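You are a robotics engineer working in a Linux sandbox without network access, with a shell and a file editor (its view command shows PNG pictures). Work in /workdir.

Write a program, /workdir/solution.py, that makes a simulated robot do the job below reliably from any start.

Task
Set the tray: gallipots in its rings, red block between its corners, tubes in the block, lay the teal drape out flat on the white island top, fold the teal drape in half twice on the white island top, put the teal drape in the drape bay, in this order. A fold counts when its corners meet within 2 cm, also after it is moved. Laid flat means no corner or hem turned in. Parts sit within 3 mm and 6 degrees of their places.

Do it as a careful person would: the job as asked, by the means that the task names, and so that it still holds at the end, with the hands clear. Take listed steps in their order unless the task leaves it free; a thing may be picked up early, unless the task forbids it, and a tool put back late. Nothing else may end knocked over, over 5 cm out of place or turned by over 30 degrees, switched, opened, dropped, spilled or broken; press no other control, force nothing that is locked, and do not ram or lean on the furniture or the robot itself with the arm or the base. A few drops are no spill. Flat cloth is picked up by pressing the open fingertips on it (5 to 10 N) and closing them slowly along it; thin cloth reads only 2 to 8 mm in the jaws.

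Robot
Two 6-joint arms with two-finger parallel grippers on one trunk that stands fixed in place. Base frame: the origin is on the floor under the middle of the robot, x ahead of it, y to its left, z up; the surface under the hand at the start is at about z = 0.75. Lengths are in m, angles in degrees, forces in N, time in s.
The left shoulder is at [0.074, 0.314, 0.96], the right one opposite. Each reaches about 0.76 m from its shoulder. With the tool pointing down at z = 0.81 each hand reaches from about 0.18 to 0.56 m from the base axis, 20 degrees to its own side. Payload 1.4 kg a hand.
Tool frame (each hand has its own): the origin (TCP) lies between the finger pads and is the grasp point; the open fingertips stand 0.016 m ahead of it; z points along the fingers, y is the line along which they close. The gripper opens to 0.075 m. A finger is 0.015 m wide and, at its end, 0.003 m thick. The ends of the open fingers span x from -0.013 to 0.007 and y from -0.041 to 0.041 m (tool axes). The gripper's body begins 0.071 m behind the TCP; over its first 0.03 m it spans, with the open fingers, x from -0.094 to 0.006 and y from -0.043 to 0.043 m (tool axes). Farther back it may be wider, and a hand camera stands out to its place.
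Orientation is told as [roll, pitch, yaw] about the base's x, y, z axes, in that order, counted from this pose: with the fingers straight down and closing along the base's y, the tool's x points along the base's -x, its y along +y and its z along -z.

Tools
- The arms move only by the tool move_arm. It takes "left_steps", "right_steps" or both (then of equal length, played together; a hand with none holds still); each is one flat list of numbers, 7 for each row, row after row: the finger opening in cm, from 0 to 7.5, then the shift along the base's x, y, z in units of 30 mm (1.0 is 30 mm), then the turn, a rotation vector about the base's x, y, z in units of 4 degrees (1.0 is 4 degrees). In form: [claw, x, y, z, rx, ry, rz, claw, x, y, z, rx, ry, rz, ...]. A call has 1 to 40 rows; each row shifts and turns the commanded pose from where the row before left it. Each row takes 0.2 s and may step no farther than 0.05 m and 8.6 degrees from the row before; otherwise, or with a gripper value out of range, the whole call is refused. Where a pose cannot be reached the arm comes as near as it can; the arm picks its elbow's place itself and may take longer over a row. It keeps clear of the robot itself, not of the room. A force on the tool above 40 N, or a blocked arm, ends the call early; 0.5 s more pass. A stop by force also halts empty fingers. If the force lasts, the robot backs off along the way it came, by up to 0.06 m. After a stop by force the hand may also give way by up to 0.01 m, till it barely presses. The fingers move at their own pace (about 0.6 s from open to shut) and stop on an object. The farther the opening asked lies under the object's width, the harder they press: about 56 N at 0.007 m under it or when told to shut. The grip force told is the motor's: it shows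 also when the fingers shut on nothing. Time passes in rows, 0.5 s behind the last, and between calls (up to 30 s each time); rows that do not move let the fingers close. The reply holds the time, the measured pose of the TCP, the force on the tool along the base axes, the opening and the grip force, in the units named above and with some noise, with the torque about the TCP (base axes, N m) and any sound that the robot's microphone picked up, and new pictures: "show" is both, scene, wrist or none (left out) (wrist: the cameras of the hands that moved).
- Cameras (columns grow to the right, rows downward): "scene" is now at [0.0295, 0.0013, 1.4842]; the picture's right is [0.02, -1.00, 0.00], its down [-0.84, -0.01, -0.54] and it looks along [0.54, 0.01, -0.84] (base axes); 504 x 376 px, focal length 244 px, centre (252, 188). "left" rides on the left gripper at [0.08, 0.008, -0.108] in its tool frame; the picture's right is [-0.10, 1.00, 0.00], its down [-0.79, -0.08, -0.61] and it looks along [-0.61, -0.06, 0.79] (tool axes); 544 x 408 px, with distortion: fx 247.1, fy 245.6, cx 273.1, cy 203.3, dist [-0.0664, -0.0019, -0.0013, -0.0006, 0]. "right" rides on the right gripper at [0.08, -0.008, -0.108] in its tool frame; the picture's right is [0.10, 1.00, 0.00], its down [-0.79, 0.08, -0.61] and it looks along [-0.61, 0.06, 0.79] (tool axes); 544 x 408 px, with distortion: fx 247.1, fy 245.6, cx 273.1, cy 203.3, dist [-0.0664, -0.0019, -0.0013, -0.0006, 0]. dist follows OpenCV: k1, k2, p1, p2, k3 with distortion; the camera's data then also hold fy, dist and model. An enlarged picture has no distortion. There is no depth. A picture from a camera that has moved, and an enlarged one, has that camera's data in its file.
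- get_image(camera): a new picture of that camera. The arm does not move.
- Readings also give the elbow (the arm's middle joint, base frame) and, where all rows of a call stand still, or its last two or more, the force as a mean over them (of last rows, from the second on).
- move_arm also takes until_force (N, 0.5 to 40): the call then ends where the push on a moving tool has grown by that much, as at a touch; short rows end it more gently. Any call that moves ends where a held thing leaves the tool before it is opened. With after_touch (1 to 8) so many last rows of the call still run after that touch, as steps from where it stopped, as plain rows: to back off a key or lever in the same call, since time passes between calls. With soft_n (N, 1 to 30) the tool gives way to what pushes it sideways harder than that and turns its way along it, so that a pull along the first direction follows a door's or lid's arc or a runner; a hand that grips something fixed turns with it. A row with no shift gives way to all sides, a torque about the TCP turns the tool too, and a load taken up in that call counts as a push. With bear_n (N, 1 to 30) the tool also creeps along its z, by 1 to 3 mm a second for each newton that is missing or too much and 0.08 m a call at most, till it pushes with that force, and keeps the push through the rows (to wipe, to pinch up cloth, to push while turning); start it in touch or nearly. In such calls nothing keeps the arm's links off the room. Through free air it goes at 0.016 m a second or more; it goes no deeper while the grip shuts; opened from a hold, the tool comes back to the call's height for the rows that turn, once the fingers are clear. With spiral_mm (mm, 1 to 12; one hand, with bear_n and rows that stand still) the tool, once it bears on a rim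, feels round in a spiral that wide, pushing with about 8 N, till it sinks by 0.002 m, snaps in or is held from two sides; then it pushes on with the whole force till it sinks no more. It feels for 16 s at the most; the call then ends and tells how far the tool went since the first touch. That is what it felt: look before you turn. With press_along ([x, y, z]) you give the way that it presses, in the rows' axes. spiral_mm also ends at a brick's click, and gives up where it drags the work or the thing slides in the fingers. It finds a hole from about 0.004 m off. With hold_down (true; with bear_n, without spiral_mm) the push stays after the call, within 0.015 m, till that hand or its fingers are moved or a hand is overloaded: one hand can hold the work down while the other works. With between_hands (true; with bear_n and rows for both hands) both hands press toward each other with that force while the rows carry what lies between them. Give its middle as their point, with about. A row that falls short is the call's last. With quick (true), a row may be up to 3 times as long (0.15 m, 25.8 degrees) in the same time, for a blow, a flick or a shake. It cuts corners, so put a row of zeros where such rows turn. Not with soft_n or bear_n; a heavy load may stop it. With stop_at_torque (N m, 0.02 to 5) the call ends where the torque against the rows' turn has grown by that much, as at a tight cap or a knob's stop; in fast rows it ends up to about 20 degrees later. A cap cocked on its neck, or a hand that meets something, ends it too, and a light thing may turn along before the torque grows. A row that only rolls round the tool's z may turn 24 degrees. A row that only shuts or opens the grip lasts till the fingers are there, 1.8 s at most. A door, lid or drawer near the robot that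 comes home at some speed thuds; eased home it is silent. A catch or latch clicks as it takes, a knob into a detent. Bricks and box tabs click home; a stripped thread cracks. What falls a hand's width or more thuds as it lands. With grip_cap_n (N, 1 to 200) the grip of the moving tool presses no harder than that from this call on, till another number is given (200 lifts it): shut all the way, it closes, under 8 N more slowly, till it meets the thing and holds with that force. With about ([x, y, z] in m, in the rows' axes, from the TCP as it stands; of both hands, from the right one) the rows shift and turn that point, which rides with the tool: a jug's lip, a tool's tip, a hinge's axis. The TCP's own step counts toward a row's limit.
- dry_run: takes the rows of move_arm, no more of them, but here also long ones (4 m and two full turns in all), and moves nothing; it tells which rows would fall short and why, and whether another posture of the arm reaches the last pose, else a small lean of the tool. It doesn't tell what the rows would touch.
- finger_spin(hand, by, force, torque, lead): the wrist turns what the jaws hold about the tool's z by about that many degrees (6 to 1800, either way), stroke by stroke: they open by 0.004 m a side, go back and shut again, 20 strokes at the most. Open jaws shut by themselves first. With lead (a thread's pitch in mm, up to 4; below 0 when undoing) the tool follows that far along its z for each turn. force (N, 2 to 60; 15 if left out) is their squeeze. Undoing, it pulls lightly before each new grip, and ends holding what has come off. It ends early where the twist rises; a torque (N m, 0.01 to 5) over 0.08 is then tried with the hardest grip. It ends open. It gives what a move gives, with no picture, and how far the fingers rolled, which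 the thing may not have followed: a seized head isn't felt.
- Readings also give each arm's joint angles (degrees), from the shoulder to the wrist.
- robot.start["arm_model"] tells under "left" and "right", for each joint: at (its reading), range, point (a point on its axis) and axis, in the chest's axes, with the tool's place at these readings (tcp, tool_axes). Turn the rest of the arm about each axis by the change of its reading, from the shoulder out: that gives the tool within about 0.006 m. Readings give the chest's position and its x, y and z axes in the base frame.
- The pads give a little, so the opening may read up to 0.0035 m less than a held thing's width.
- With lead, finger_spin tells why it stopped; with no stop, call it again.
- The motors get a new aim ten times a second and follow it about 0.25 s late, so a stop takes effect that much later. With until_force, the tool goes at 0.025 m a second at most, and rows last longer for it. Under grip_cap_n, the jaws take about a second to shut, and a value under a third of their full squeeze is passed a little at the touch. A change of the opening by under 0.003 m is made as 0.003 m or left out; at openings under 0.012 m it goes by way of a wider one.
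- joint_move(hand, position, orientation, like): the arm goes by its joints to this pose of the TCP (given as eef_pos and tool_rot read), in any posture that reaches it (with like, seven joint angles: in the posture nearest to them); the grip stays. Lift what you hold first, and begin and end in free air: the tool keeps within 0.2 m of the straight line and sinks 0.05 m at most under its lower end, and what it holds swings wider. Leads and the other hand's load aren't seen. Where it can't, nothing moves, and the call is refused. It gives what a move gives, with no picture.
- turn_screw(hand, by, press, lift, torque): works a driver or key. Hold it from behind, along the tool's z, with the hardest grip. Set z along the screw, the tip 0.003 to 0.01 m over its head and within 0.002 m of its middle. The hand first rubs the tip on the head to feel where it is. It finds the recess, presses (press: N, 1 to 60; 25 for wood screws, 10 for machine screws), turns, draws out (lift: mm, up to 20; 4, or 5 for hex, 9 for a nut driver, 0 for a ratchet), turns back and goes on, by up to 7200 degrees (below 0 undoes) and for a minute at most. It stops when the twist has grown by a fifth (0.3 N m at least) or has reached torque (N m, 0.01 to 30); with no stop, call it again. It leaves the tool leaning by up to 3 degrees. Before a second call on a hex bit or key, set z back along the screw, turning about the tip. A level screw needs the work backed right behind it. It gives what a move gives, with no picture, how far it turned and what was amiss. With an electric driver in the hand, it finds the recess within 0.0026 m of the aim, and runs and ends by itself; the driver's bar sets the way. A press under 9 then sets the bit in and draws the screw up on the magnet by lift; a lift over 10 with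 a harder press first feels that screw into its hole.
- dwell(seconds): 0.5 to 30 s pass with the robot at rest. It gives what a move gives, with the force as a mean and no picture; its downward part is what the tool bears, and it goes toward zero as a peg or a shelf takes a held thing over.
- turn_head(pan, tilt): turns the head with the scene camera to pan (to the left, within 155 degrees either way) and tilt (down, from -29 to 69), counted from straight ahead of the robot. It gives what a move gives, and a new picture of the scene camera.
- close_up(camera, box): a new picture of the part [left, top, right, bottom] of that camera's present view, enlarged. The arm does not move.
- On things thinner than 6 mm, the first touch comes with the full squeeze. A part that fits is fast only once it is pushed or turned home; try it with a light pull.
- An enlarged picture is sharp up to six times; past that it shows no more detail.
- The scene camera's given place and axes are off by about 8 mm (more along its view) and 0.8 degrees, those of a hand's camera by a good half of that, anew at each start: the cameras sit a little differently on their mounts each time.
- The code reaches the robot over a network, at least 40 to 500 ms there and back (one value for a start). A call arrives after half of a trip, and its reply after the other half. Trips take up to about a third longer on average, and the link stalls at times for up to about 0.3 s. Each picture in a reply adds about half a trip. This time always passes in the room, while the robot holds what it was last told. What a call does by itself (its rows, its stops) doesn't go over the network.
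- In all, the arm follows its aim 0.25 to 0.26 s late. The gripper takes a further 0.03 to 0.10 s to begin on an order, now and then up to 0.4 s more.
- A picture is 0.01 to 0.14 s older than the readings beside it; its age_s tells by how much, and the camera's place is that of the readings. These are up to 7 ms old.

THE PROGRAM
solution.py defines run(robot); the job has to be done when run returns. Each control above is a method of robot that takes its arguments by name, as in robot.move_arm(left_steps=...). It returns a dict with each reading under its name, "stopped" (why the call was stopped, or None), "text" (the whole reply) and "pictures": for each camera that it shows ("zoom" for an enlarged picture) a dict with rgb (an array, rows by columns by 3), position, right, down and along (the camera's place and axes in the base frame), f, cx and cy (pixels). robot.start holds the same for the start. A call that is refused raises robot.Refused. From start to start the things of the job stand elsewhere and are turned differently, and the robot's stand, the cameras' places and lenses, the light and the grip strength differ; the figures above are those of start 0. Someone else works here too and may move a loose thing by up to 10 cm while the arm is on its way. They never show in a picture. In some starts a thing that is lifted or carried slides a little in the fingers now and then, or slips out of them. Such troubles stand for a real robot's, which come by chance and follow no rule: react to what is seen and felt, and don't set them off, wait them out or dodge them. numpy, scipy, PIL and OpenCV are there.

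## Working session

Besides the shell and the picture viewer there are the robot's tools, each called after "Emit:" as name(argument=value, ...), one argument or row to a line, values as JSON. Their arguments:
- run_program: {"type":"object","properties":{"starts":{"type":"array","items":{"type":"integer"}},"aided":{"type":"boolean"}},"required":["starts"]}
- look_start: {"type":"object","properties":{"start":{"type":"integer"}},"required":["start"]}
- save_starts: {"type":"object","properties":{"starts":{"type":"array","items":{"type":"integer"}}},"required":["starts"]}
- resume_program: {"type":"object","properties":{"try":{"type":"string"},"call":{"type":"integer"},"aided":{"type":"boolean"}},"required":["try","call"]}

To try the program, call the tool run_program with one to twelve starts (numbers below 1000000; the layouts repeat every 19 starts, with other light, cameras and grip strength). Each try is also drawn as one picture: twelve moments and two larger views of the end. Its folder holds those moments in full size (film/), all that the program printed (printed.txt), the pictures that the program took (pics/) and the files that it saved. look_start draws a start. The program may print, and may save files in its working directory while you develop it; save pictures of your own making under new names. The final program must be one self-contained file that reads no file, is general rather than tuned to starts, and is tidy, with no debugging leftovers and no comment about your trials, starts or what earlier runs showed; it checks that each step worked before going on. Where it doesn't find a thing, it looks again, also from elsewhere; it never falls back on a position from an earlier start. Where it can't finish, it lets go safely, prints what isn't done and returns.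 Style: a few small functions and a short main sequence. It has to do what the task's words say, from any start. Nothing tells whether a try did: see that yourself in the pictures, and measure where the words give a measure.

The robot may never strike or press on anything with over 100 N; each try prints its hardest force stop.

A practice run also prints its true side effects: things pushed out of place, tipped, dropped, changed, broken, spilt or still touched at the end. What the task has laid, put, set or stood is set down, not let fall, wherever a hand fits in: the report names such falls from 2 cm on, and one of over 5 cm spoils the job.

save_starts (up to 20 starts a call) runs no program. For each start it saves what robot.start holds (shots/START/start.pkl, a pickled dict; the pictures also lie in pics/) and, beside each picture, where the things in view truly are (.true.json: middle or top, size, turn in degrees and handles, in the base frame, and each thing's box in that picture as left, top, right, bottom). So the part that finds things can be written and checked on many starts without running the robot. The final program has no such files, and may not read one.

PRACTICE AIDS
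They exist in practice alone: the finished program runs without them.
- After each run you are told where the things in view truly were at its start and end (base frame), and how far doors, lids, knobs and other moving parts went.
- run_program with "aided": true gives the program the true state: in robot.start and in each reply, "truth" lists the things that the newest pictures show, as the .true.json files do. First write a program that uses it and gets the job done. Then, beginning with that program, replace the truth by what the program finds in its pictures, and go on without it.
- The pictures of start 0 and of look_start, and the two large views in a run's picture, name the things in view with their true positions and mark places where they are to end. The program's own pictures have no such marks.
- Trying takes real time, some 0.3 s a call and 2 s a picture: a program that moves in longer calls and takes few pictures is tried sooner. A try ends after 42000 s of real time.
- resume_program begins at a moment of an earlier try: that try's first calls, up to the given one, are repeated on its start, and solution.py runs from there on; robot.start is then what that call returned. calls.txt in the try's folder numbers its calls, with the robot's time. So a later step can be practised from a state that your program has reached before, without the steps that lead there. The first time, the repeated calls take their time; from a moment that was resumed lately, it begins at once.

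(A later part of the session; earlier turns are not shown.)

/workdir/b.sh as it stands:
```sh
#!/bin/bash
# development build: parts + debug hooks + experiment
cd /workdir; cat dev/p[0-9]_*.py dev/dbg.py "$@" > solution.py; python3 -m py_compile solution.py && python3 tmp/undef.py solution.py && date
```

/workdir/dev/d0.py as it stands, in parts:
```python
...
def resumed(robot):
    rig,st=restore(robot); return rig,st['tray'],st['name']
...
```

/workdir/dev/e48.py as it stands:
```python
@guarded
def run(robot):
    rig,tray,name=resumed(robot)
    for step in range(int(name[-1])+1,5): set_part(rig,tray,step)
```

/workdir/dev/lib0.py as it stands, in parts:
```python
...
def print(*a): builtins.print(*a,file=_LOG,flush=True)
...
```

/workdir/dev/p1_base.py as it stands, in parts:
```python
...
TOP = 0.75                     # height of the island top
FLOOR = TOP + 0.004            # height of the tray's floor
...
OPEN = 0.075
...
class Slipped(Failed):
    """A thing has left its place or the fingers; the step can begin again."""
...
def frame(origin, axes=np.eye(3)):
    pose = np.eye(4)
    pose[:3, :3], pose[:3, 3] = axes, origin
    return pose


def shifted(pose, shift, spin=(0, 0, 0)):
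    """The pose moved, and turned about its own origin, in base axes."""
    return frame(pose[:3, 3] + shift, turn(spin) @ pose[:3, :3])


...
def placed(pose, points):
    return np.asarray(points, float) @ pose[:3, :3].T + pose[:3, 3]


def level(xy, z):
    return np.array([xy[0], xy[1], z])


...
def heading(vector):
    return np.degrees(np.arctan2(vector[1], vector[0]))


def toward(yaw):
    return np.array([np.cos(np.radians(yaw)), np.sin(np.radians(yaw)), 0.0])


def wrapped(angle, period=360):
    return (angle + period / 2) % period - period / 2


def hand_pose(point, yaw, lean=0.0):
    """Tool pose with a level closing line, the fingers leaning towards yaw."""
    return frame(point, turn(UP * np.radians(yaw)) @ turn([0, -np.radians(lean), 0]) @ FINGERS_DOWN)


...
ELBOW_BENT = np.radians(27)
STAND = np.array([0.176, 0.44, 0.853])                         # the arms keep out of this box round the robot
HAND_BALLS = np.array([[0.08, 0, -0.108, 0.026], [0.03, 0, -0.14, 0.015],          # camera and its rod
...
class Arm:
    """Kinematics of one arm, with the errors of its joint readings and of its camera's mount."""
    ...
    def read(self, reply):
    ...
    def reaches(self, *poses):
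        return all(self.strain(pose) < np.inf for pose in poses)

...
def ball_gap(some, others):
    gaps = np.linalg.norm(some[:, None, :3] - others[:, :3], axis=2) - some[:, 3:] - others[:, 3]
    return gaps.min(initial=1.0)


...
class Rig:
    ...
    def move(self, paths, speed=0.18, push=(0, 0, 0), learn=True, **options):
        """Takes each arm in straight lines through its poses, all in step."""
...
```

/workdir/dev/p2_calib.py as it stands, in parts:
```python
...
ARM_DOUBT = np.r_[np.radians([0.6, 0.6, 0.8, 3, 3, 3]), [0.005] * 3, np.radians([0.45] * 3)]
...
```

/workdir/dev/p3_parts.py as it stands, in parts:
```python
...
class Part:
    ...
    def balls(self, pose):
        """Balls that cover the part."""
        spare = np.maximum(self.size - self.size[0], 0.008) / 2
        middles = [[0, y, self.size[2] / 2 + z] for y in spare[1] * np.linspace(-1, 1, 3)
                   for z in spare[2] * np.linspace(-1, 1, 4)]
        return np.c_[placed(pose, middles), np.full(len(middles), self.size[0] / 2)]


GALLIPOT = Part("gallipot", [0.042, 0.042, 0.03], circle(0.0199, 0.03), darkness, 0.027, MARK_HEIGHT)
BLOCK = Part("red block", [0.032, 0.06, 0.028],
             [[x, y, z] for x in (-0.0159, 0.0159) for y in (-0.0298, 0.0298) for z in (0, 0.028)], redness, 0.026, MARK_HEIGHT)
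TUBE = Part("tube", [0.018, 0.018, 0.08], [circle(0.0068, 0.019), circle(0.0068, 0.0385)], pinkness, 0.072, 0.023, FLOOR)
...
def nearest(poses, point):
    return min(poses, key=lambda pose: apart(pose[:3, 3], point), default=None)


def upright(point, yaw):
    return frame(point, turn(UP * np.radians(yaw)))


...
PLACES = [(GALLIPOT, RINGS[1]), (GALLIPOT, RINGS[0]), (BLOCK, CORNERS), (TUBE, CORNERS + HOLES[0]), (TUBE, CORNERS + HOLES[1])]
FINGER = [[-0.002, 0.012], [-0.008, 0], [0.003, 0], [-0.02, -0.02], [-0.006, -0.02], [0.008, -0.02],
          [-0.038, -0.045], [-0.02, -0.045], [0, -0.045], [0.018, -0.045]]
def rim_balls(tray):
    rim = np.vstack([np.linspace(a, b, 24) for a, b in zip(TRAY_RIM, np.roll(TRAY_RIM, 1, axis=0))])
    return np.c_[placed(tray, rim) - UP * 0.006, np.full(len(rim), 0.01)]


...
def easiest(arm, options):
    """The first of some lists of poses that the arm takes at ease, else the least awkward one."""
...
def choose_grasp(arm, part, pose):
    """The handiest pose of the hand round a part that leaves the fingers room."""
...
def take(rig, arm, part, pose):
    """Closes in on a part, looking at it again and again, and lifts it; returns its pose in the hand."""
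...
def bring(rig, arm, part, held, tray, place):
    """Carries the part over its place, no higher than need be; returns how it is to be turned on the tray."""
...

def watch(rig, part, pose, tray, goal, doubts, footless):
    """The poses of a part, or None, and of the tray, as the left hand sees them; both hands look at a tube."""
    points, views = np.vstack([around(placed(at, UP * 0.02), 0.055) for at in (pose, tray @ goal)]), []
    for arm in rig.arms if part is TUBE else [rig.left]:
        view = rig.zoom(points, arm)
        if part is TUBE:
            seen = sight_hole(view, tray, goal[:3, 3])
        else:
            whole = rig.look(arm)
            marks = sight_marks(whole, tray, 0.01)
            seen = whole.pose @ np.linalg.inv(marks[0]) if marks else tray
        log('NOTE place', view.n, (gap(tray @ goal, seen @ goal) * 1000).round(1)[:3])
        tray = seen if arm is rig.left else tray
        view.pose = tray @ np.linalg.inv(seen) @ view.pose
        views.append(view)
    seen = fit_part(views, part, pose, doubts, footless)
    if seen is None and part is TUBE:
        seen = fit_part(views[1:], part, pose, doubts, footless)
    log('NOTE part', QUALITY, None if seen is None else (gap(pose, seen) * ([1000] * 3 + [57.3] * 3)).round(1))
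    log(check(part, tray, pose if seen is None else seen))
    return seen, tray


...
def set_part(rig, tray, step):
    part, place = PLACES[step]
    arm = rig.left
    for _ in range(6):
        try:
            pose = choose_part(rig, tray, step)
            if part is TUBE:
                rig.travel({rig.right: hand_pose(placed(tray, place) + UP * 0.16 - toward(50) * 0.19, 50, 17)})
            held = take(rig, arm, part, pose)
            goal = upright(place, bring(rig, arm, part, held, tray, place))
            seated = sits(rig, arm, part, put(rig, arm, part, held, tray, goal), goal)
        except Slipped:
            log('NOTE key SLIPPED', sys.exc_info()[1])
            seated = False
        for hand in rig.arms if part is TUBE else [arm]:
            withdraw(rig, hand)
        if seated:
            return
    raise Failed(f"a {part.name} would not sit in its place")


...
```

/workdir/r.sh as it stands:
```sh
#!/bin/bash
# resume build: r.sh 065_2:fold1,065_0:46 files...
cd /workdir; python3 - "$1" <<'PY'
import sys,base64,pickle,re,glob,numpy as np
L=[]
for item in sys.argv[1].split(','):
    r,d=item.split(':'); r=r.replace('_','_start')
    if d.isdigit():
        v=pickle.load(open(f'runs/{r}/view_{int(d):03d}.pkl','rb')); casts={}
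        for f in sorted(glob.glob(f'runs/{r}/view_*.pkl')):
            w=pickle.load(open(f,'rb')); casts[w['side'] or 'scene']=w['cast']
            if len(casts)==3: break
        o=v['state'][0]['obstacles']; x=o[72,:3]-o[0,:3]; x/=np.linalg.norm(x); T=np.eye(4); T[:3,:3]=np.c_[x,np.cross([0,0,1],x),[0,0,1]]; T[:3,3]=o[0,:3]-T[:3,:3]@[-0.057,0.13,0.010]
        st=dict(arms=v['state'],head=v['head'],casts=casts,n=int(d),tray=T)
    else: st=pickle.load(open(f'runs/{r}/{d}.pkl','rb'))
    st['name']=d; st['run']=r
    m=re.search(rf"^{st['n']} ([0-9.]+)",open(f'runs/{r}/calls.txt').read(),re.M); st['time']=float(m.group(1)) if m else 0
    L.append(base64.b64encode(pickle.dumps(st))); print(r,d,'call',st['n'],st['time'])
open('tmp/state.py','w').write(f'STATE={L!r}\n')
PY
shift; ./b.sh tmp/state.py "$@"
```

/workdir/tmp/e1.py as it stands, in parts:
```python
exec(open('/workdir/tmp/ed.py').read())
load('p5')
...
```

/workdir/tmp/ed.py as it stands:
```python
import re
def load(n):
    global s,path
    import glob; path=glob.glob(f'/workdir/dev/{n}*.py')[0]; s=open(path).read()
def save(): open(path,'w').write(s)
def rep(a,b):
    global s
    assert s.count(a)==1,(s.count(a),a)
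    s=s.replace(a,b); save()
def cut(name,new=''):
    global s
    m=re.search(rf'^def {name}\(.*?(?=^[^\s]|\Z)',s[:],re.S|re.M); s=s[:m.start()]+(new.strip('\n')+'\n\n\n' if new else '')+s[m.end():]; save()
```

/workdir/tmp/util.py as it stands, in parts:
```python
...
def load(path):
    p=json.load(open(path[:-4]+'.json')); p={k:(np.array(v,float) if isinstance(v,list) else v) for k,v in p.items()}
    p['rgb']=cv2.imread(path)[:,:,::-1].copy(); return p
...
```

```bash
cd /workdir && cat dev/p2_calib.py
```

```text
# ---------------------------------------------------------------- outlines and shapes

def colours(view, blur=0.7):
    return cv2.split(cv2.GaussianBlur(view.rgb, (0, 0), blur))


def grown(mask, pixels):
    return cv2.dilate(mask.astype(np.uint8), np.ones((3, 3)), iterations=int(pixels)) > 0


def blobs(mask, least=10):
    """The connected parts of a mask, largest first."""
    count, labels, stats, _ = cv2.connectedComponentsWithStats(mask.astype(np.uint8))
    areas = stats[1:, cv2.CC_STAT_AREA]
    return [labels == index + 1 for index in np.argsort(-areas)[:40] if areas[index] >= least]


def pixels_of(mask):
    return np.argwhere(mask)[:, ::-1]


def outline(view, mask, shade):
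    """Pixels round a mask, each moved to where the shade rises most steeply outwards."""
    contours = cv2.findContours(mask.astype(np.uint8), cv2.RETR_LIST, cv2.CHAIN_APPROX_NONE)[0]
    pixels = np.vstack([contour[:, 0] for contour in contours if len(contour) > 10] + [np.zeros((0, 2), int)])
    if not len(pixels):
        return pixels
    pixels = pixels[::1 + len(pixels) // 1500]
    soft = cv2.GaussianBlur(mask.astype(np.float32), (0, 0), 1.2)
    slope = np.stack([cv2.Sobel(soft, -1, 1, 0), cv2.Sobel(soft, -1, 0, 1)], axis=-1)
    out = -unit(slope[pixels[:, 1], pixels[:, 0]] + 1e-6)
    steps = np.arange(-2.5, 4.1, 0.25)
    profile = sample(shade, pixels[:, None] + out[:, None] * steps[:, None])
    rise = profile[:, 4:] - profile[:, :-4]
    best, top = rise.argmax(1), rise.max(1)
    weight = np.maximum(rise - 0.6 * top[:, None], 0) * (np.abs(np.arange(rise.shape[1]) - best[:, None]) < 7)
    pixels = pixels + out * (weight @ steps[2:-2] / (weight.sum(1) + 1e-9))[:, None]
    return pixels[(top > 6) & (best > 0) & (best < rise.shape[1] - 1) & view.shows(pixels)]


def box_distance(x, y, half_x, half_y):
    dx, dy = np.abs(x) - half_x, np.abs(y) - half_y
    return np.hypot(np.maximum(dx, 0), np.maximum(dy, 0)) + np.minimum(np.maximum(dx, dy), 0)


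def robust_fit(misses, start, sizes, scales):
    """Least squares that heeds outliers less and less."""
    for scale in scales:
        fit = least_squares(misses, start, loss="cauchy", f_scale=scale, x_scale=sizes, max_nfev=30)
        start = fit.x
    return fit


# ---------------------------------------------------------------- the tray's blue marks

# The tray's frame lies on its floor, in the middle of the row of marks, x towards the drape bay.
RINGS = np.array([[0, 0.0894, 0], [0, 0.0194, 0]])
CORNERS = np.array([0, -0.0738, 0])
MARK_HEIGHT = 0.006
BAY = np.array([0.186, 0, 0])
BAY_HALF = 0.12
TRAY_RIM = np.array([[-0.057, 0.13, 0.016], [-0.057, -0.13, 0.016], [0.313, -0.13, 0.016], [0.313, 0.13, 0.016]])


def marks_distance(points):
    """Distance of tray points from the rings and corners, which both widen towards their tops."""
    x, y, z = points.T
    flare = 0.0016 * np.maximum(0, 2 * z / MARK_HEIGHT - 1)
    radius = np.minimum(*[np.hypot(x, y - ring[1]) for ring in RINGS])
    x, y = np.abs(x) - 0.0199, np.abs(y - CORNERS[1]) - 0.0341
    wall, leg = (0.0031 - flare) / 2, 0.00665
    return np.minimum.reduce([np.maximum(radius - 0.0249, 0.0208 + flare - radius),
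                              box_distance(x + wall, y + leg, wall, leg), box_distance(x + leg, y + wall, leg, wall)])


def marks_misses(camera, rays):
    """How far rays from a camera, posed in the tray's frame, are from grazing the marks."""
    rays = rays @ camera[:3, :3].T
    return np.min([marks_distance(meet_level(camera[:3, 3], rays, z)) for z in np.linspace(0, MARK_HEIGHT, 5)], axis=0)


def blue_mask(view):
    red, green, blue = colours(view)
    blueness = (blue - red) / (blue + red + 8)
    sure = (blueness > 0.28) & (blue > green * 1.15) & (blue - red > 20)
    maybe = ((blueness > 0.17) & (blue > green * 1.05)) | (red < 22)
    return cv2.morphologyEx((maybe & grown(sure, max(3, view.lens[0, 0] / 60))).astype(np.uint8),
                            cv2.MORPH_CLOSE, np.ones((3, 3))) > 0


def tray_frame(place):
    return frame(level(place, FLOOR), turn(UP * place[2]))


def grid_of(xs, ys, z):
    return np.stack([*np.meshgrid(xs, ys, indexing="ij"), np.full((len(xs), len(ys)), z)], axis=-1)


def search_tray(view):
    """Where a whole picture shows the marks, as x, y and turn, or None."""
    red, _, blue = colours(view, 0.5)
    grid = grid_of(np.arange(0.1, 0.75, 0.002), np.arange(-0.5, 0.65, 0.002), FLOOR + MARK_HEIGHT / 2)
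    blueness = view.sample(np.clip((blue - red) / (blue + red + 30), 0, 0.3), grid)
    patch = grid_of(np.arange(-35, 36) * 0.002, np.arange(-70, 71) * 0.002, 0.0)
    best = (0.45, None)
    for yaw in np.radians(np.arange(-30, 31, 3)):
        marks = marks_distance(patch.reshape(-1, 3) @ turn(UP * yaw)).reshape(patch.shape[:2]) < 0.0005
        match = cv2.matchTemplate(blueness, cv2.GaussianBlur(marks.astype(np.float32), (0, 0), 1.3),
                                  cv2.TM_CCOEFF_NORMED)
        row, column = np.unravel_index(match.argmax(), match.shape)
        if match.max() > best[0]:
            best = (match.max(), np.r_[grid[row + 35, column + 70, :2], yaw])
    return best[1]


def sight_marks(view, tray, doubt=0.06, hidden=None):
    """The camera's pose in the tray's frame and the covariance of that finding, or None."""
    pixels = outline(view, blue_mask(view), view.rgb[..., 0] * 0.8 + view.rgb[..., 1] * 0.2)
    if hidden is not None:
        pixels = pixels[~hidden[tuple(np.round(pixels).astype(int).T[::-1])]]
    guess, rays = np.linalg.inv(tray) @ view.pose, view.local_rays(pixels)
    points = meet_level(guess[:3, 3], rays @ guess[:3, :3].T, 0.003)
    near = marks_distance(points) < doubt + 0.005
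    rays, points = rays[near], points[near][::1 + near.sum() // 100]
    if len(rays) < 120:
        return None

    def camera(twist):
        return frame(twist[:3], turn(twist[3:])) @ guess

    def misses(twist, skip, stiffness):
        pose = camera(twist)
        return np.r_[marks_misses(pose, rays[::skip]) * guess[2, 3] / pose[2, 3], twist[2:] * [4, 1, 1, 1] * stiffness]

    def mismatch(twist):
        return np.clip(marks_distance(points @ turn(twist[3:]).T + twist[:3]), 0, 0.006).sum()
    shifts, starts = np.arange(-doubt, doubt + 1e-6, 0.005), []
    for start in sorted((np.array([x, y, 0, 0, 0, yaw * doubt]) for x in shifts for y in shifts for yaw in (-1.2, 0, 1.2)),
                        key=mismatch):
        if len(starts) < 3 and all(np.linalg.norm((start - other)[:2]) > 0.012 for other in starts):
            starts.append(start)
    sizes = [0.002] * 3 + [0.02] * 3
    rough = min((robust_fit(lambda twist: misses(twist, 4, 0.002 / doubt), start, sizes, [0.006, 0.002])
                 for start in starts), key=lambda fit: fit.cost)
    fit = robust_fit(lambda twist: misses(twist, 1, 0.0003 / doubt), rough.x, sizes, [0.001, 0.0004])
    blur = max(0.0007, 0.8 * np.linalg.norm(guess[:3, 3]) / view.lens[0, 0])
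    if np.percentile(np.abs(fit.fun), 70) > blur or np.linalg.norm(fit.x[3:]) > 0.17 + doubt or abs(fit.x[2]) > 0.02 + doubt:
        return None
    return camera(fit.x), np.linalg.inv(fit.jac.T @ fit.jac + 1e-9 * np.eye(6)) * 0.0008 ** 2


def sight_fingertips(view, arm):
    """Rays to the two open fingertips in the camera's axes, or None."""
    shade, tips = cv2.GaussianBlur(view.rgb.max(2), (0, 0), 0.7), []
    for column, row in view.project(placed(arm.pose, FINGERTIPS)).astype(int):
        part = cv2.resize(shade[row - 35:row + 45, column - 30:column + 30], None, fx=4, fy=4,
                          interpolation=cv2.INTER_CUBIC)
        dark, bright = np.percentile(part[-40:], 15), np.median(part[:60])
        finger = [blob for blob in blobs(part < dark + 0.4 * (bright - dark)) if blob[-1].any()]
        if bright < 2 * dark or not finger:
            return None
        columns, rows = pixels_of(finger[0]).T
        tips.append([column - 30.4 + columns[rows < rows.min() + 8].mean() / 4, row - 35.4 + rows.min() / 4])
    return unit(view.local_rays(tips))


FINGERTIPS = np.array([[0.003, 0.0392, 0.0155], [0.003, -0.0392, 0.0155]])
ARM_DOUBT = np.r_[np.radians([0.6, 0.6, 0.8, 3, 3, 3]), [0.005] * 3, np.radians([0.45] * 3)]
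HEAD_DOUBT = np.r_[0.006, 0.006, 0.012, np.radians([0.8] * 3)]
SIGHT_DOUBT = np.r_[[0.001] * 3, np.radians([0.2] * 3)]


def calibrate(rig, place, sightings, fingertips):
    """Finds the tray's place and the errors of arms and cameras that agree with all sightings."""
    owners = {rig.left: slice(3, 15), rig.right: slice(15, 27), None: slice(27, 33)}
    doubts = np.r_[ARM_DOUBT, ARM_DOUBT, HEAD_DOUBT]
    weights = [np.linalg.cholesky(np.linalg.inv(spread + np.diag(SIGHT_DOUBT ** 2))).T for *_, spread in sightings]

    def misses(values):
        found = [values[3:] / doubts]
        for (arm, view, camera, _), weight in zip(sightings, weights):
            twist = np.linalg.inv(tray_frame(values)) @ view.correct(view.told, values[owners[arm]])
            found.append(weight @ gap(np.eye(4), twist @ np.linalg.inv(camera)))
        for arm, on_tool, rays in fingertips:
            mount = values[owners[arm]][6:]
            expected = placed(np.linalg.inv(shifted(on_tool, mount[:3], mount[3:])), FINGERTIPS)
            found.append(np.ravel(unit(expected) - rays) / 0.003)
        return np.concatenate(found)
    values = least_squares(misses, np.r_[place, np.zeros(30)], loss="soft_l1", f_scale=2, x_scale=0.01).x
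    for arm in rig.arms:
        arm.offsets, arm.mount = np.split(values[owners[arm]], 2)
    rig.head_errors = values[owners[None]]
    rig.scene.refresh()
    return tray_frame(values)


def rest_pose(arm):
    side = np.sign(arm.points[0, 1])
    return hand_pose([0.17, side * 0.53, 0.94], side * 50)


def viewing_pose(point, yaw, lean, distance):
    """A hand pose from which the camera sees the point above the fingertips."""
    pose = hand_pose(point, yaw, lean)
    eye, sight = np.array([0.08, 0, -0.108]), unit(np.array([-0.22, 0, 0.97]))
    return shifted(pose, -pose[:3, :3] @ (eye + sight * distance))


def head_views(rig):
    """Whole pictures from the head, first towards the middle of the work and then round about."""
    for pan, tilt in ((-6, 58), (-30, 55), (20, 55), (0, 45)):
        rig.scene = rig.view(rig.call("turn_head", pan=pan, tilt=tilt)["pictures"]["scene"])
        yield rig.scene


def get_bearings(rig):
    """Finds the tray, and learns from its marks how the cameras and the hands really stand."""
    rig.travel({arm: rest_pose(arm) for arm in rig.arms})
    place = next((place for place in map(search_tray, head_views(rig)) if place is not None), None)
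    if place is None:
        raise Failed("the tray's marks were not found")
    tray, sightings, fingertips = tray_frame(place), [], []
    view = rig.zoom(placed(tray, [[-0.04, 0.14, 0], [0.04, -0.14, 0]]))
    seen = sight_marks(view, tray, 0.015)
    if not seen:
        raise Failed("the tray's marks were not made out")
    sightings.append((None, view, *seen))
    for arm in rig.arms:
        wanted, middle = len(sightings) + 4, arm.bearing(tray[:3, 3]) * 0.7
        for yaw, lean, distance in ((-40, 10, 0.24), (0, 0, 0.18), (40, 15, 0.22), (0, 28, 0.2),
                                    (-20, 20, 0.26), (20, 10, 0.26)):
            poses = (viewing_pose(placed(tray, [0, -0.002 * more, 0]), middle + yaw, lean + more, distance)
                     for more in range(0, 36, 4))
            pose = next((pose for pose in poses if arm.reaches(pose)), None)
            if pose is None:
                continue
            rig.travel({arm: pose})
            view = rig.look(arm)
            seen, tips = sight_marks(view, tray), sight_fingertips(view, arm)
            if seen:
                sightings.append((arm, view, *seen))
            if tips is not None:
                fingertips.append((arm, np.linalg.inv(arm.told) @ view.told, tips))
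            if len(sightings) == wanted:
                break
        if len(sightings) < wanted - 2:
            raise Failed(f"the {arm.side} hand's camera did not find the tray's marks")
        rig.travel({arm: rest_pose(arm)})
    return calibrate(rig, place, sightings, fingertips)
```

```bash
cd /workdir && cat > tmp/t40.py <<'E'
exec(open('/workdir/tmp/dev.py').read())
import json
def log(*a): pass
rng=np.random.default_rng(int(sys.argv[2])); moved=float(sys.argv[1]); N=int(sys.argv[3])
NAMES={GALLIPOT:'steel gallipot',BLOCK:'red tube block',TUBE:'flushing tube'}
tot=0;bad=[]
for L in range(19):
    st=pickle.load(open(f'/workdir/shots/{L}/start.pkl','rb')); T=json.load(open(f'/workdir/shots/{L}/pics/000_scene.true.json'))['things']
    tc=[t for t in T if t['name']=='transfer tray'][0]['centre']
    top=[t for t in T if t['name']=='white island top'][0]
    tray=frame(level(np.array(tc)+[-0.1277,-0.0012,0],FLOOR))
    for it in range(N):
        arm=Arm('left',st); arm.offsets=rng.normal(size=6)*ARM_DOUBT[:6]*0.9
        P={p:[upright(level(t['centre'],p.foot),wrapped(t['yaw']+90,180)) for t in T if t['name']==n] for p,n in NAMES.items()}
        for step,(part,place) in enumerate(PLACES):
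            ch=nearest(P[part],placed(tray,place)); P[part]=[p for p in P[part] if p is not ch]
            done=[k.balls(tray@frame(s)) for k,s in PLACES[:step]]
            arm.obstacles=np.vstack([rim_balls(tray),*done,*[k.balls(p) for k in P for p in P[k]]])
            if moved:
                if part is TUBE: continue
                for _ in range(100):
                    c=shifted(ch,toward(rng.uniform(0,360))*rng.uniform(0.03,moved))
                    if ball_gap(part.balls(c),arm.obstacles)>0.012 and c[1,3]>tc[1]+0.15 and c[1,3]<top['top'][1]+0.605-0.04 and c[0,3]>top['top'][0]-0.265+0.04: break
                ch=c
            arm.opening=min(OPEN,part.size[1]+0.02); tot+=1
            try:
                where='grasp'; hand=choose_grasp(arm,part,ch)
                pose=upright(ch[:3,3],heading(hand[:3,1])-90); held=np.linalg.inv(hand)@pose
                where='end lean %.0f'%np.degrees(np.arccos(-hand[2,2])); spins={GALLIPOT:(0,-25,-50,-90),BLOCK:(0,180),TUBE:(-50,-70,-90)}[part]
                easiest(arm,([tray@upright(place,s)@np.linalg.inv(held)] for s in spins))
            except Failed:
                bad.append((L,step)); print(L,step,where,ch[:2,3],np.degrees(arm.offsets).round(1),flush=True)
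print(tot,len(bad))
E
(time python3 tmp/t40.py 0 1 8 > tmp/t40a.txt) 2>&1 | grep real & python3 tmp/t40.py 0.1 2 8 > tmp/t40b.txt; wait; tail -n 40 tmp/t40a.txt tmp/t40b.txt
```

```text
real	0m15.142s
==> tmp/t40a.txt <==
2 2 end lean 8 [0.484 0.326] [ 0.8 -0.8 -1.8  1.7  6.9 -2.7]
2 2 end lean 8 [0.484 0.326] [-0.7  0.3 -0.6 -1.4 -0.9  1.4]
14 2 end lean 8 [0.491 0.275] [-0.4 -0.7 -1.2 -1.5 -1.5 -1.7]
14 2 end lean 8 [0.491 0.275] [-1.9 -1.1 -0.4  0.8 -1.6 -2.4]
17 2 end lean 10 [0.433 0.363] [-0.5 -0.  -0.5 -0.5 -0.3  1.6]
17 2 end lean 10 [0.433 0.363] [ 0.3 -0.9  0.2 -2.6 -0.7  0.2]
17 2 end lean 10 [0.433 0.363] [ 0.6 -0.8  0.  -5.9 -1.3  1.8]
760 7

==> tmp/t40b.txt <==
0 2 end lean 25 [0.474  0.3752] [ 0.1 -0.3 -0.3 -6.6  4.9  3.1]
0 2 end lean 18 [0.4666 0.3783] [-0.4  0.5 -0.1 -2.  -0.4 -2.4]
0 2 end lean 10 [0.4611 0.3955] [-0.3  0.1 -1.2 -1.  -2.4 -0.6]
2 2 end lean 13 [0.515  0.3385] [ 0.3  0.3 -1.4 -2.7  0.1  0. ]
2 2 end lean 13 [0.5157 0.3395] [ 0.4  0.6 -0.6 -5.6  1.2 -0.2]
8 2 end lean 15 [0.525  0.3779] [ 1.  -0.4 -0.5 -0.9 -2.1 -1.6]
8 2 end lean 15 [0.5245 0.3816] [ 0.   0.1  1.2 -0.9 -1.3  4.8]
9 2 end lean 23 [0.4843 0.2734] [ 0.4 -0.6 -0.7 -4.4 -7.2  4.7]
9 2 end lean 18 [0.4845 0.2868] [ 0.1  0.7 -1.8  0.4 -0.3  0.3]
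9 2 end lean 20 [0.4834 0.281 ] [-0.2 -0.3  0.1  2.6 -0.1  1.7]
12 2 end lean 15 [0.5281 0.4228] [ 0.1 -1.2  0.2  1.   4.8  0.4]
13 2 end lean 23 [0.4693 0.4287] [-0.1  0.2 -0.4 -3.4 -1.  -1.1]
16 2 end lean 20 [0.5008 0.3904] [-0.5  0.2 -1.1 -4.8 -4.9  2. ]
18 2 end lean 15 [0.506  0.3763] [-1.2  0.9  0.3 -2.9  2.   0.6]
18 2 end lean 23 [0.5129 0.3941] [ 0.3 -0.6  0.9  2.7  3.9  1.6]
18 2 end lean 18 [0.5124 0.3646] [-0.5 -0.5  0.1  2.3 -0.3 -1.3]
456 16
```

```bash
cd /workdir && python3 - <<'E'
exec(open('tmp/ed.py').read())
load('p1')
rep("STAND = np.array([0.176, 0.44, 0.853])","STAND = np.array([0.176, 0.44, 0.858])")
load('p3')
rep('''FINGER = [[''','''ASIDE = np.array([0.06, 0.2, TOP - FLOOR])
FINGER = [[''')
rep('''def watch(rig''','''def set_aside(rig, arm, part, held, tray):
    """Sets a part down beside the tray, where it can be taken anew with an upright hand."""
    spin = bring(rig, arm, part, held, tray, ASIDE)
    rig.move({arm: [tray @ upright(ASIDE, spin) @ np.linalg.inv(held)]}, speed=0.04)
    raise Slipped(f"the {part.name} was held at too great a slant for its place")


def watch(rig''')
rep('''            held = take(rig, arm, part, pose)
''','''            held = take(rig, arm, part, pose)
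            if part is BLOCK and not arm.reaches(tray @ frame(place) @ np.linalg.inv(held)):
                set_aside(rig, arm, part, held, tray)
''')
E
./r.sh 132_128:part1 dev/d0.py dev/e48.py; grep -l "SLIPPED" runs/*/log.txt | xargs grep -H "SLIPPED" | head -40
```

```text
132_start128 part1 call 84 128.3
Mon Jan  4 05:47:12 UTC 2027
runs/053_start4/log.txt:NOTE SLIPPED the gallipot is not where it was seen
runs/053_start4/log.txt:NOTE SLIPPED the gallipot is not where it was seen
runs/053_start4/log.txt:NOTE SLIPPED the gallipot is not where it was seen
runs/053_start4/log.txt:NOTE SLIPPED the gallipot is not where it was seen
runs/053_start4/log.txt:NOTE SLIPPED the gallipot is not where it was seen
runs/053_start4/log.txt:NOTE SLIPPED the gallipot is not where it was seen
runs/055_start12/log.txt:NOTE SLIPPED the red block is not where it was seen
runs/056_start14/log.txt:NOTE SLIPPED the gallipot is not in the fingers
runs/095_start21/log.txt:NOTE key SLIPPED the gallipot is not where it was seen
runs/095_start21/log.txt:NOTE key SLIPPED the gallipot is not where it was seen
runs/095_start21/log.txt:NOTE key SLIPPED the gallipot is not where it was seen
runs/095_start21/log.txt:NOTE key SLIPPED the gallipot is not where it was seen
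runs/095_start21/log.txt:NOTE key SLIPPED the gallipot is not where it was seen
runs/095_start23/log.txt:NOTE key SLIPPED the gallipot is not in the fingers
runs/095_start26/log.txt:NOTE key SLIPPED the gallipot is not where it was seen
runs/095_start30/log.txt:NOTE key SLIPPED the gallipot is not in the fingers
runs/095_start30/log.txt:NOTE key SLIPPED the gallipot is not in the fingers
runs/095_start36/log.txt:NOTE key SLIPPED the gallipot is not where it was seen
runs/095_start36/log.txt:NOTE key SLIPPED the gallipot is not where it was seen
runs/095_start36/log.txt:NOTE key SLIPPED the gallipot is not where it was seen
runs/095_start36/log.txt:NOTE key SLIPPED the gallipot is not where it was seen
runs/095_start36/log.txt:NOTE key SLIPPED the gallipot is not where it was seen
runs/095_start36/log.txt:NOTE key SLIPPED the gallipot is not where it was seen
runs/100_start47/log.txt:NOTE key SLIPPED the red block is not in the fingers
runs/100_start47/log.txt:NOTE key SLIPPED the red block is not where it was seen
runs/105_start76/log.txt:NOTE key SLIPPED the gallipot is not where it was seen
runs/105_start84/log.txt:NOTE key SLIPPED the gallipot is not in the fingers
runs/105_start86/log.txt:NOTE key SLIPPED the gallipot is not where it was seen
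runs/132_start126/log.txt:NOTE key SLIPPED the red block is not in the fingers
runs/132_start127/log.txt:NOTE key SLIPPED the gallipot is not where it was seen
runs/132_start129/log.txt:NOTE key SLIPPED the gallipot is not where it was seen
runs/132_start130/log.txt:NOTE key SLIPPED the gallipot is not where it was seen
runs/132_start132/log.txt:NOTE key SLIPPED the gallipot is not where it was seen
```

Emit:
resume_program(
  try="132_start128",
  call=84,
)

```text
start 128: the program ran to its end; ended at 276 s after 101 calls; force stops 0; side effects: none; picture: runs/134_start128/film.png
truly, at the start (base frame, m): steel gallipot middle [0.297, 0.261, 0.765], turned -72.0 degrees; steel gallipot middle [0.381, 0.255, 0.765], turned 105.0 degrees; red tube block middle [0.491, 0.275, 0.764], turned -83.0 degrees; flushing tube middle [0.564, 0.294, 0.794], turned -93.0 degrees; flushing tube middle [0.608, 0.292, 0.794], turned -93.0 degrees; teal drape middle [0.379, -0.332, 0.756], its own corners [[0.26, -0.202, 0.751], [0.279, -0.554, 0.751], [0.473, -0.445, 0.751], [0.458, -0.109, 0.751]], 47% lying open; white island top top [0.475, -0.265, 0.75], turned -90.0 degrees; drape bay top [0.486, 0.08, 0.754], turned -90.0 degrees; transfer tray middle [0.428, 0.08, 0.76], turned -90.0 degrees; island labels drawer middle [0.36, 0.015, 0.617], slid to 0.0 (shut 0.0, open 0.361); white tube stand middle [0.586, 0.293, 0.763], turned -93.0 degrees
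truly, at the end (base frame, m): steel gallipot middle [0.301, 0.098, 0.769], turned -63.0 degrees; steel gallipot middle [0.299, 0.169, 0.769], turned 112.0 degrees; red tube block middle [0.3, 0.005, 0.768], turned -92.0 degrees; flushing tube middle [0.3, -0.01, 0.799], turned -148.0 degrees; flushing tube middle [0.301, 0.021, 0.799], turned -146.0 degrees; teal drape middle [0.379, -0.332, 0.756], its own corners [[0.26, -0.202, 0.751], [0.279, -0.554, 0.751], [0.473, -0.445, 0.751], [0.458, -0.109, 0.751]], 47% lying open; white island top top [0.475, -0.265, 0.75], turned -90.0 degrees; drape bay top [0.486, 0.08, 0.754], turned -90.0 degrees; island denuding drawer middle [0.36, -0.595, 0.617], slid to 0.0 (shut 0.0, open 0.361)
truly, parts that move: island labels drawer slides from 0 (shut) to 361 (open) mm: 0 at the start, 0 to 0 on the way, 0 at the end; island denuding drawer slides from 0 (shut) to 361 (open) mm: 0 at the start, 0 to 0 on the way, 0 at the end
```

```bash
cd /workdir && grep -n "NOTE" runs/134_start128/log.txt | head -30; grep -n -B8 -A3 "too great" runs/134_start128/log.txt | cut -c1-220
```

```text
4:NOTE survey [2, 1, 2]
7:NOTE see red block 89 [76] [484.3 290.9 747.4]
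11:NOTE see red block 92 [77] [483.1 291.8 748.2]
12:NOTE key obstacle l -0.008 93
15:NOTE see red block 94 [77] [482.3 291.3 748. ]
16:NOTE key obstacle l -0.008 95
18:NOTE width 0.0598 lean 8.0 J3 84.0
23:NOTE place 98 [ 1.4 -0.3 -0.2]
24:NOTE part [46] [ 0.5 -0.4  1.3  0.2 -1.2 -0.1]
37:NOTE creep 5 [ 2.9 -2.6  7.8]
40:NOTE place 106 [0.3 0.9 0.2]
41:NOTE part [51] [-0.5  0.7  0.7  0.4  0.2  0. ]
43:NOTE creep 0 [ 2.  -2.8  8.2]
45:NOTE sink [-1.1  1.1  2. ]
47:NOTE sink [-0.9  1.1  1. ]
52:NOTE place 112 [0. 0. 0.]
53:NOTE part [61] [-0.1  0.3  0.1 -0.1 -0.4 -0.3]
54:NOTE sits [-0.3  0.4  0.1 -0.1 -0.4 -0.3]
59:NOTE survey [2, 1, 2]
63:NOTE see tube 120 [57] [558.5 311.1 754. ]
67:NOTE see tube 123 [53] [557.8 312.8 754.3]
70:NOTE see tube 125 [70] [553.9 312.7 757.5]
72:NOTE width 0.0169 lean 20.0 J3 72.0
76:NOTE place 129 [ 0.6 -3.8  1.5]
78:NOTE place 130 [-1.3 -2.1 -2.9]
79:NOTE part [31, 75] [ 1.8 -4.5  1.2 -1.4  0.1 -0.1]
100:NOTE creep 9 [ 2.8 -3.3  7.8]
102:NOTE place 141 [-0.6  0.2 -0.3]
104:NOTE place 142 [-0.7 -2.1 -2.5]
105:NOTE part [46, 76] [-0.5  0.1 -0.3 -0.1  0.8  0.1]
```

```bash
cd /workdir && cat > dev/e48.py <<'E'
_cg=choose_grasp; _first=[1]
def choose_grasp(arm,part,pose):
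    h=_cg(arm,part,pose)
    if _first and _first.pop(): h=hand_pose(h[:3,3],heading(h[:3,1])-90,22)
    return h
@guarded
def run(robot):
    rig,tray,name=resumed(robot)
    set_part(rig,tray,2)
E
./r.sh 132_128:part1 dev/d0.py dev/e48.py
```

```text
132_start128 part1 call 84 128.3
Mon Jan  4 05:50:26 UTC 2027
```

Emit:
resume_program(
  try="132_start128",
  call=84,
)

```text
start 128: the program ran to its end; ended at 195 s after 49 calls; force stops 0; side effects: none; picture: runs/135_start128/film.png
truly, at the start (base frame, m): steel gallipot middle [0.297, 0.261, 0.765], turned -72.0 degrees; steel gallipot middle [0.381, 0.255, 0.765], turned 105.0 degrees; red tube block middle [0.491, 0.275, 0.764], turned -83.0 degrees; flushing tube middle [0.564, 0.294, 0.794], turned -93.0 degrees; flushing tube middle [0.608, 0.292, 0.794], turned -93.0 degrees; teal drape middle [0.379, -0.332, 0.756], its own corners [[0.26, -0.202, 0.751], [0.279, -0.554, 0.751], [0.473, -0.445, 0.751], [0.458, -0.109, 0.751]], 47% lying open; white island top top [0.475, -0.265, 0.75], turned -90.0 degrees; drape bay top [0.486, 0.08, 0.754], turned -90.0 degrees; transfer tray middle [0.428, 0.08, 0.76], turned -90.0 degrees; island labels drawer middle [0.36, 0.015, 0.617], slid to 0.0 (shut 0.0, open 0.361); white tube stand middle [0.586, 0.293, 0.763], turned -93.0 degrees
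truly, at the end (base frame, m): steel gallipot middle [0.301, 0.098, 0.769], turned -63.0 degrees; steel gallipot middle [0.299, 0.169, 0.769], turned 112.0 degrees; red tube block middle [0.3, 0.004, 0.768], turned -90.0 degrees; flushing tube middle [0.564, 0.294, 0.794], turned -93.0 degrees; flushing tube middle [0.608, 0.292, 0.794], turned -93.0 degrees; teal drape middle [0.379, -0.332, 0.756], its own corners [[0.26, -0.202, 0.751], [0.279, -0.554, 0.751], [0.473, -0.445, 0.751], [0.458, -0.109, 0.751]], 47% lying open; white island top top [0.475, -0.265, 0.75], turned -90.0 degrees; drape bay top [0.486, 0.08, 0.754], turned -90.0 degrees; island denuding drawer middle [0.36, -0.595, 0.617], slid to 0.0 (shut 0.0, open 0.361)
truly, parts that move: island labels drawer slides from 0 (shut) to 361 (open) mm: 0 at the start, 0 to 0 on the way, 0 at the end; island denuding drawer slides from 0 (shut) to 361 (open) mm: 0 at the start, 0 to 0 on the way, 0 at the end
```

```bash
cd /workdir && grep -v "^creep" runs/135_start128/log.txt | cut -c1-200 | sed -n 14,75p
```

```text
#94 move_arm t=141.4 | l n=1 at [0.4815 0.2916 0.7732] err [-1.3  0.  -2.6][-0.   0.3  0.2 -0.2 -0.1 -0.2] F[ 0.4 -0.6  1.9] w=0.0598 g=20.9 {'grip_cap_n': 20}
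NOTE width 0.0598 lean 22.0 J3 105.0
#95 move_arm t=143.0 | l n=4 at [0.4795 0.2921 0.8013] err [-2.7  0.7 -5. ][-0.1  0.6  0.1  0.1 -0.  -0.3] F[-0.6 -0.4 -3.2] w=0.0598 g=20.2 
#96 move_arm t=145.2 | l n=7 at [0.3505 0.2876 0.8034] err [-2.5  1.4 -1.2][-0.1  0.   0.2  0.2  0.2 -0.1] F[ 4.1  0.1 -1.4] w=0.0598 g=20.4 
#97 move_arm t=146.8 | l n=4 at [0.3515 0.2862 0.773 ] err [-1.5 -0.  -1.6][-0.1  0.3  0.   0.1 -0.2 -0. ] F[0.3 1.7 4.5] w=0.0598 g=19.6 
NOTE key SLIPPED the red block was held at too great a slant for its place
#98 move_arm t=148.0 | l n=1 at [0.3515 0.2859 0.7731] err [-1.5 -0.3 -1.5][-0.1  0.3 -0.   0.2 -0.3 -0.1] F[ 0.6 -0.1  1. ] w=0.0739 g=0.0 
#99 move_arm t=149.9 | l n=5 at [0.3336 0.2862 0.8754] err [1.  0.6 2.2][-0.1 -0.4 -0.1  0.1  0.  -0. ] F[-0.1  0.1 -2. ] w=0.0739 g=0.0 
#100 move_arm t=152.7 | l n=10 at [0.1704 0.53   0.9396] err [ 0.4  0.1 -0.3][-0.   0.   0.  -0.1 -0.1  0.1] F[-1.5 -3.  -1.3] w=0.0739 g=0.0 
#101 turn_head t=154.0 {'pan': -6, 'tilt': 58}
#102 close_up t=None {'camera': 'scene', 'box': [61, 126, 288, 295]}
NOTE survey [2, 1, 2]
#103 move_arm t=157.6 | l n=10 at [0.3512 0.2827 0.8638] err [-4.2 -0.4 -2.2][-0.  -0.4  1.1 -0.4 -0.4 -0.2] F[-1.8  0.6  0.9] w=0.0739 g=0.1 
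#104 close_up t=None {'camera': 'left', 'box': [204, 73, 349, 182]}
NOTE see red block 104 [76] [353.  288.3 746.2]
#105 move_arm t=159.9 | l n=5 at [0.3555 0.2882 0.8078] err [ 2.5 -0.1  0.7][-0.1  0.1 -0.4 -0.  -0.3 -0.2] F[3.1 0.1 1.8] w=0.0739 g=0.0 
#106 move_arm t=160.9 | l n=1 at [0.3542 0.2881 0.8072] err [ 1.2 -0.2  0. ][ 0.1  0.  -0.1 -0.1  0.2  0.2] F[ 3.5  0.6 -0.2] w=0.0739 g=0.2 
#107 close_up t=None {'camera': 'left', 'box': [186, 78, 363, 211]}
NOTE see red block 107 [77] [351.9 287.9 747.8]
#108 move_arm t=162.8 | l n=3 at [0.3524 0.2884 0.7735] err [ 0.5  0.5 -0.3][-0.1  0.2 -0.2  0.1 -0.1 -0.3] F[-0.1 -0.4  2.1] w=0.0739 g=0.0 
#109 close_up t=None {'camera': 'left', 'box': [171, 95, 378, 250]}
NOTE see red block 109 [77] [351.6 287.5 747.3]
#110 move_arm t=165.1 | l n=1 at [0.3511 0.288  0.7729] err [-0.8  0.1 -0.9][-0.1  0.2  0.1 -0.  -0.2 -0.5] F[-2.   0.4  1.6] w=0.0598 g=19.7 {'grip_cap_n': 20}
NOTE width 0.0598 lean 0.0 J3 116.0
#111 move_arm t=166.7 | l n=4 at [0.3517 0.2882 0.8018] err [ 0.2  0.7 -1.5][-0.1  0.2  0.  -0.3  0.  -0.3] F[ 0.7  0.7 -2.6] w=0.0598 g=20.0 
#112 move_arm t=170.3 | l n=14 at [0.2974 0.012  0.8256] err [ 0.1  0.  -0.5][-0.1  0.   0.1 -0.2 -0.3 -0.2] F[-2.5  3.9 -1.7] w=0.0598 g=20.1 
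#113 close_up t=None {'camera': 'left', 'box': [142, 69, 410, 269]}
#114 get_image t=None {'camera': 'left'} taken
NOTE place 113 [-0.7 -0.1 -0.7]
NOTE part [47] [ 1.1  0.1  0.1  0.1 -1.   0.1]
#115 move_arm t=172.8 | l n=3 at [0.3018 0.0069 0.7978] err [ 0.5  0.4 -0.6][ 0.1 -0.3  0.6 -0.7  0.4  0.1] F[-2.8  3.6 -0.4] w=0.0598 g=20.1 
#116 move_arm t=173.9 | l n=1 at [0.3026 0.008  0.7951] err [ 1.4  1.4 -3.4][-0.2  0.3  0.3 -0.6  0.3 -0.1] F[-2.5  1.7  0.4] w=0.0598 g=19.5 
#117 move_arm t=174.9 | l n=1 at [0.3012 0.0069 0.7955] err [-0.1  0.4 -3. ][ 0.1  0.2  0.3 -0.6  0.3 -0.1] F[-1.4  1.6 -0.9] w=0.0598 g=20.3 
#118 move_arm t=175.9 | l n=1 at [0.3015 0.0068 0.7953] err [ 0.2  0.2 -3.1][ 0.1  0.2  0.3 -0.7  0.3 -0.2] F[ 1.6  0.  -0.5] w=0.0598 g=20.1 
#119 move_arm t=176.9 | l n=1 at [0.3012 0.0069 0.7953] err [-0.1  0.4 -3.2][ 0.1  0.3  0.3 -0.6  0.3 -0.2] F[-0.5 -0.4  0.1] w=0.0598 g=20.3 
#120 move_arm t=177.9 | l n=1 at [0.2992 0.0091 0.7933] err [-2.   2.4 -5.2][ 0.1  0.3  0.8 -0.7  0.2 -0.3] F[ 0.7 -0.5  0.4] w=0.0598 g=20.2 
#121 move_arm t=178.9 | l n=1 at [0.2989 0.0095 0.7935] err [-2.3  2.9 -5.1][ 0.1  0.3  0.8 -0.6  0.2 -0.2] F[-1.4  1.4 -1.1] w=0.0598 g=19.9 
NOTE creep 6 [ 2.8 -2.2  8.1]
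#122 close_up t=None {'camera': 'left', 'box': [146, 75, 406, 269]}
#123 get_image t=None {'camera': 'left'} taken
NOTE place 122 [ 0.1 -0.1 -0.2]
NOTE part [47] [-0.1  0.2  0.5  0.3  0.1  0. ]
#124 move_arm t=181.0 | l n=1 at [0.2993 0.0089 0.7935] err [-1.9  2.3 -5.1][ 0.1  0.3  0.8 -0.7  0.3 -0.2] F[-0.2  1.1 -0.6] w=0.0598 g=19.8 
#125 move_arm t=182.0 | l n=1 at [0.2994 0.0087 0.7935] err [-1.8  2.1 -5. ][ 0.1  0.3  0.8 -0.8  0.3 -0.2] F[ 1.7 -0.2 -1.1] w=0.0598 g=19.9 
NOTE creep 2 [ 3.2 -2.7  8.9]
#126 move_arm t=183.8 | l n=5 at [0.2964 0.0108 0.7803] err [ -4.8   4.2 -18.7][ 0.2  2.8  0.  -0.6  0.1 -0.4] F[-2.   3.4  1.3] w=0.0598 g=20.0 
NOTE sink [-0.5 -0.   1.7]
#127 move_arm t=184.9 | l n=1 at [0.2961 0.0108 0.7801] err [ -5.1   4.2 -18.9][ 0.2  2.9 -0.  -0.5  0.2 -0.4] F[-3.8  5.3  2.1] w=0.0598 g=20.4 
NOTE sink [-0.8  0.   0.5]
#128 move_arm t=186.1 | l n=1 at [0.2965 0.0108 0.7803] err [ -4.7   4.2 -18.7][ 0.2  2.9 -0.  -0.5  0.1 -0.4] F[-2.   3.4  0.4] w=0.0717 g=0.1 
#129 move_arm t=187.7 | l n=4 at [0.2979 0.0096 0.8164] err [ 1.8 -1.2  1.3][-0.   0.1 -0.5  0.2  0.1 -0.1] F[ 0.8  0.3 -2.7] w=0.0717 g=0.0 
#130 close_up t=None {'camera': 'left', 'box': [177, 71, 376, 221]}
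#131 get_image t=None {'camera': 'left'} taken
NOTE place 130 [0. 0. 0.]
NOTE part [59] [ 0.6 -0.8  0.2 -0.2  0.1 -0.5]
NOTE sits [ 0.6 -0.8  0.2 -0.2  0.1 -0.5]
#132 move_arm t=190.3 | l n=3 at [0.3008 0.0086 0.8769] err [ 1.7 -0.2  1.9][-0.1  0.1 -0.6  0.4  0.1 -0.1] F[-0.9  0.2 -2.8] w=0.0717 g=0.1 
#133 move_arm t=194.7 | l n=18 at [0.168  0.5291 0.9407] err [-2.  -0.9  0.6][ 0.4 -0.8  0.7 -0.4  1.  -0.1] F[-0.7  0.1 -2. ] w=0.0717 g=0.0 
```

```bash
cd /workdir; grep -n "PEEK\|NOTE size\|NOTE key\|NOTE scoop" runs/132_start130/log.txt | tail -50; cat tmp/vm.py
```

```text
1:NOTE key V 0
152:NOTE key SLIPPED the gallipot is not where it was seen
228:NOTE key obstacle l -0.001 133
232:NOTE key obstacle l -0.001 135
438:NOTE scoop left 0.0022 taken 0.0379 reach 0.0147
450:NOTE scoop right 0.0022 taken 0.0354 reach 0.0146
465:PEEK 273
466:NOTE size [ -0.   1.  -2. -29.] 37
467:NOTE key smooth 1
468:NOTE key draw 29
477:PEEK 281
478:NOTE size [  2.  -2.  -0. -32.] 35
479:NOTE key smooth -1
480:NOTE key draw 32
489:PEEK 289
490:NOTE size [  3.  -2.  -2. -31.] 39
496:NOTE key obstacle l -0.009 295
500:NOTE key obstacle l -0.007 297
504:NOTE key obstacle l -0.009 299
507:NOTE key obstacle l -0.017 300
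510:NOTE scoop left 0.0022 taken 0.0375 reach 0.0134
518:NOTE scoop right 0.0022 taken 0.0363 reach 0.0149
533:PEEK 320
534:NOTE size [ -2.   1. -15.   4.] 15
535:NOTE key smooth 1
538:PEEK 322
539:NOTE size [ -2.   1. -15.   4.] 15
540:NOTE key smooth -1
543:PEEK 324
544:NOTE size [ -2.   0. -15.   4.] 15
550:NOTE key obstacle l -0.002 330
553:NOTE key obstacle l -0.015 331
556:NOTE scoop left 0.0022 taken 0.0366 reach 0.0146
564:NOTE scoop right 0.0022 taken 0.0364 reach 0.0149
579:PEEK 351
580:NOTE size [ -6.  -4. -16.   2.] 15
581:NOTE key smooth 1
584:PEEK 353
585:NOTE size [ -5.  -4. -16.   2.] 15
586:NOTE key smooth -1
589:PEEK 355
590:NOTE size [ -5.  -4. -16.   2.] 15
596:NOTE key obstacle l -0.004 361
599:NOTE key obstacle l -0.016 362
602:NOTE scoop left 0.0022 taken 0.0363 reach 0.0146
610:NOTE scoop right 0.0022 taken 0.0372 reach 0.015
625:PEEK 382
626:NOTE size [ -2.  -4. -15.   2.] 14
627:NOTE key blunt [0 1 0 1]
# vm.py cols scale run:n run:n ... (n may be 'z' for all scene zooms after call 24, 'last')
exec(open('/workdir/tmp/dev.py').read())
cols,sc=int(sys.argv[1]),float(sys.argv[2]); ims=[]
for a in sys.argv[3:]:
    run,ns=a.split(':'); run=glob.glob(f'/workdir/runs/{run.replace("_","_start")}')[0].split('/')[-1]
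    for n in ns.split(','):
        V=views(run)
        if n=='z': L=[k for k in V if k>24 and lv(run,k).d['side'] is None and lv(run,k).lens[0,0]>300]
        elif n=='w': L=[k for k in V if k>24 and lv(run,k).d['side']]
        elif n[0]=='-': L=[V[int(n)]]
        else: L=[int(n)]
        for k in L:
            im=cv2.resize(bgr(lv(run,k)),None,fx=sc,fy=sc,interpolation=cv2.INTER_AREA); cv2.putText(im,f'{a.split(":")[0]}#{k}',(3,12),0,0.42,(0,0,255)); ims.append(im)
tile(ims,cols)
```

```bash
cd /workdir && python3 tmp/vm.py 2 1.2 132_130:273,320,351,382
```

```text
(no output)
```

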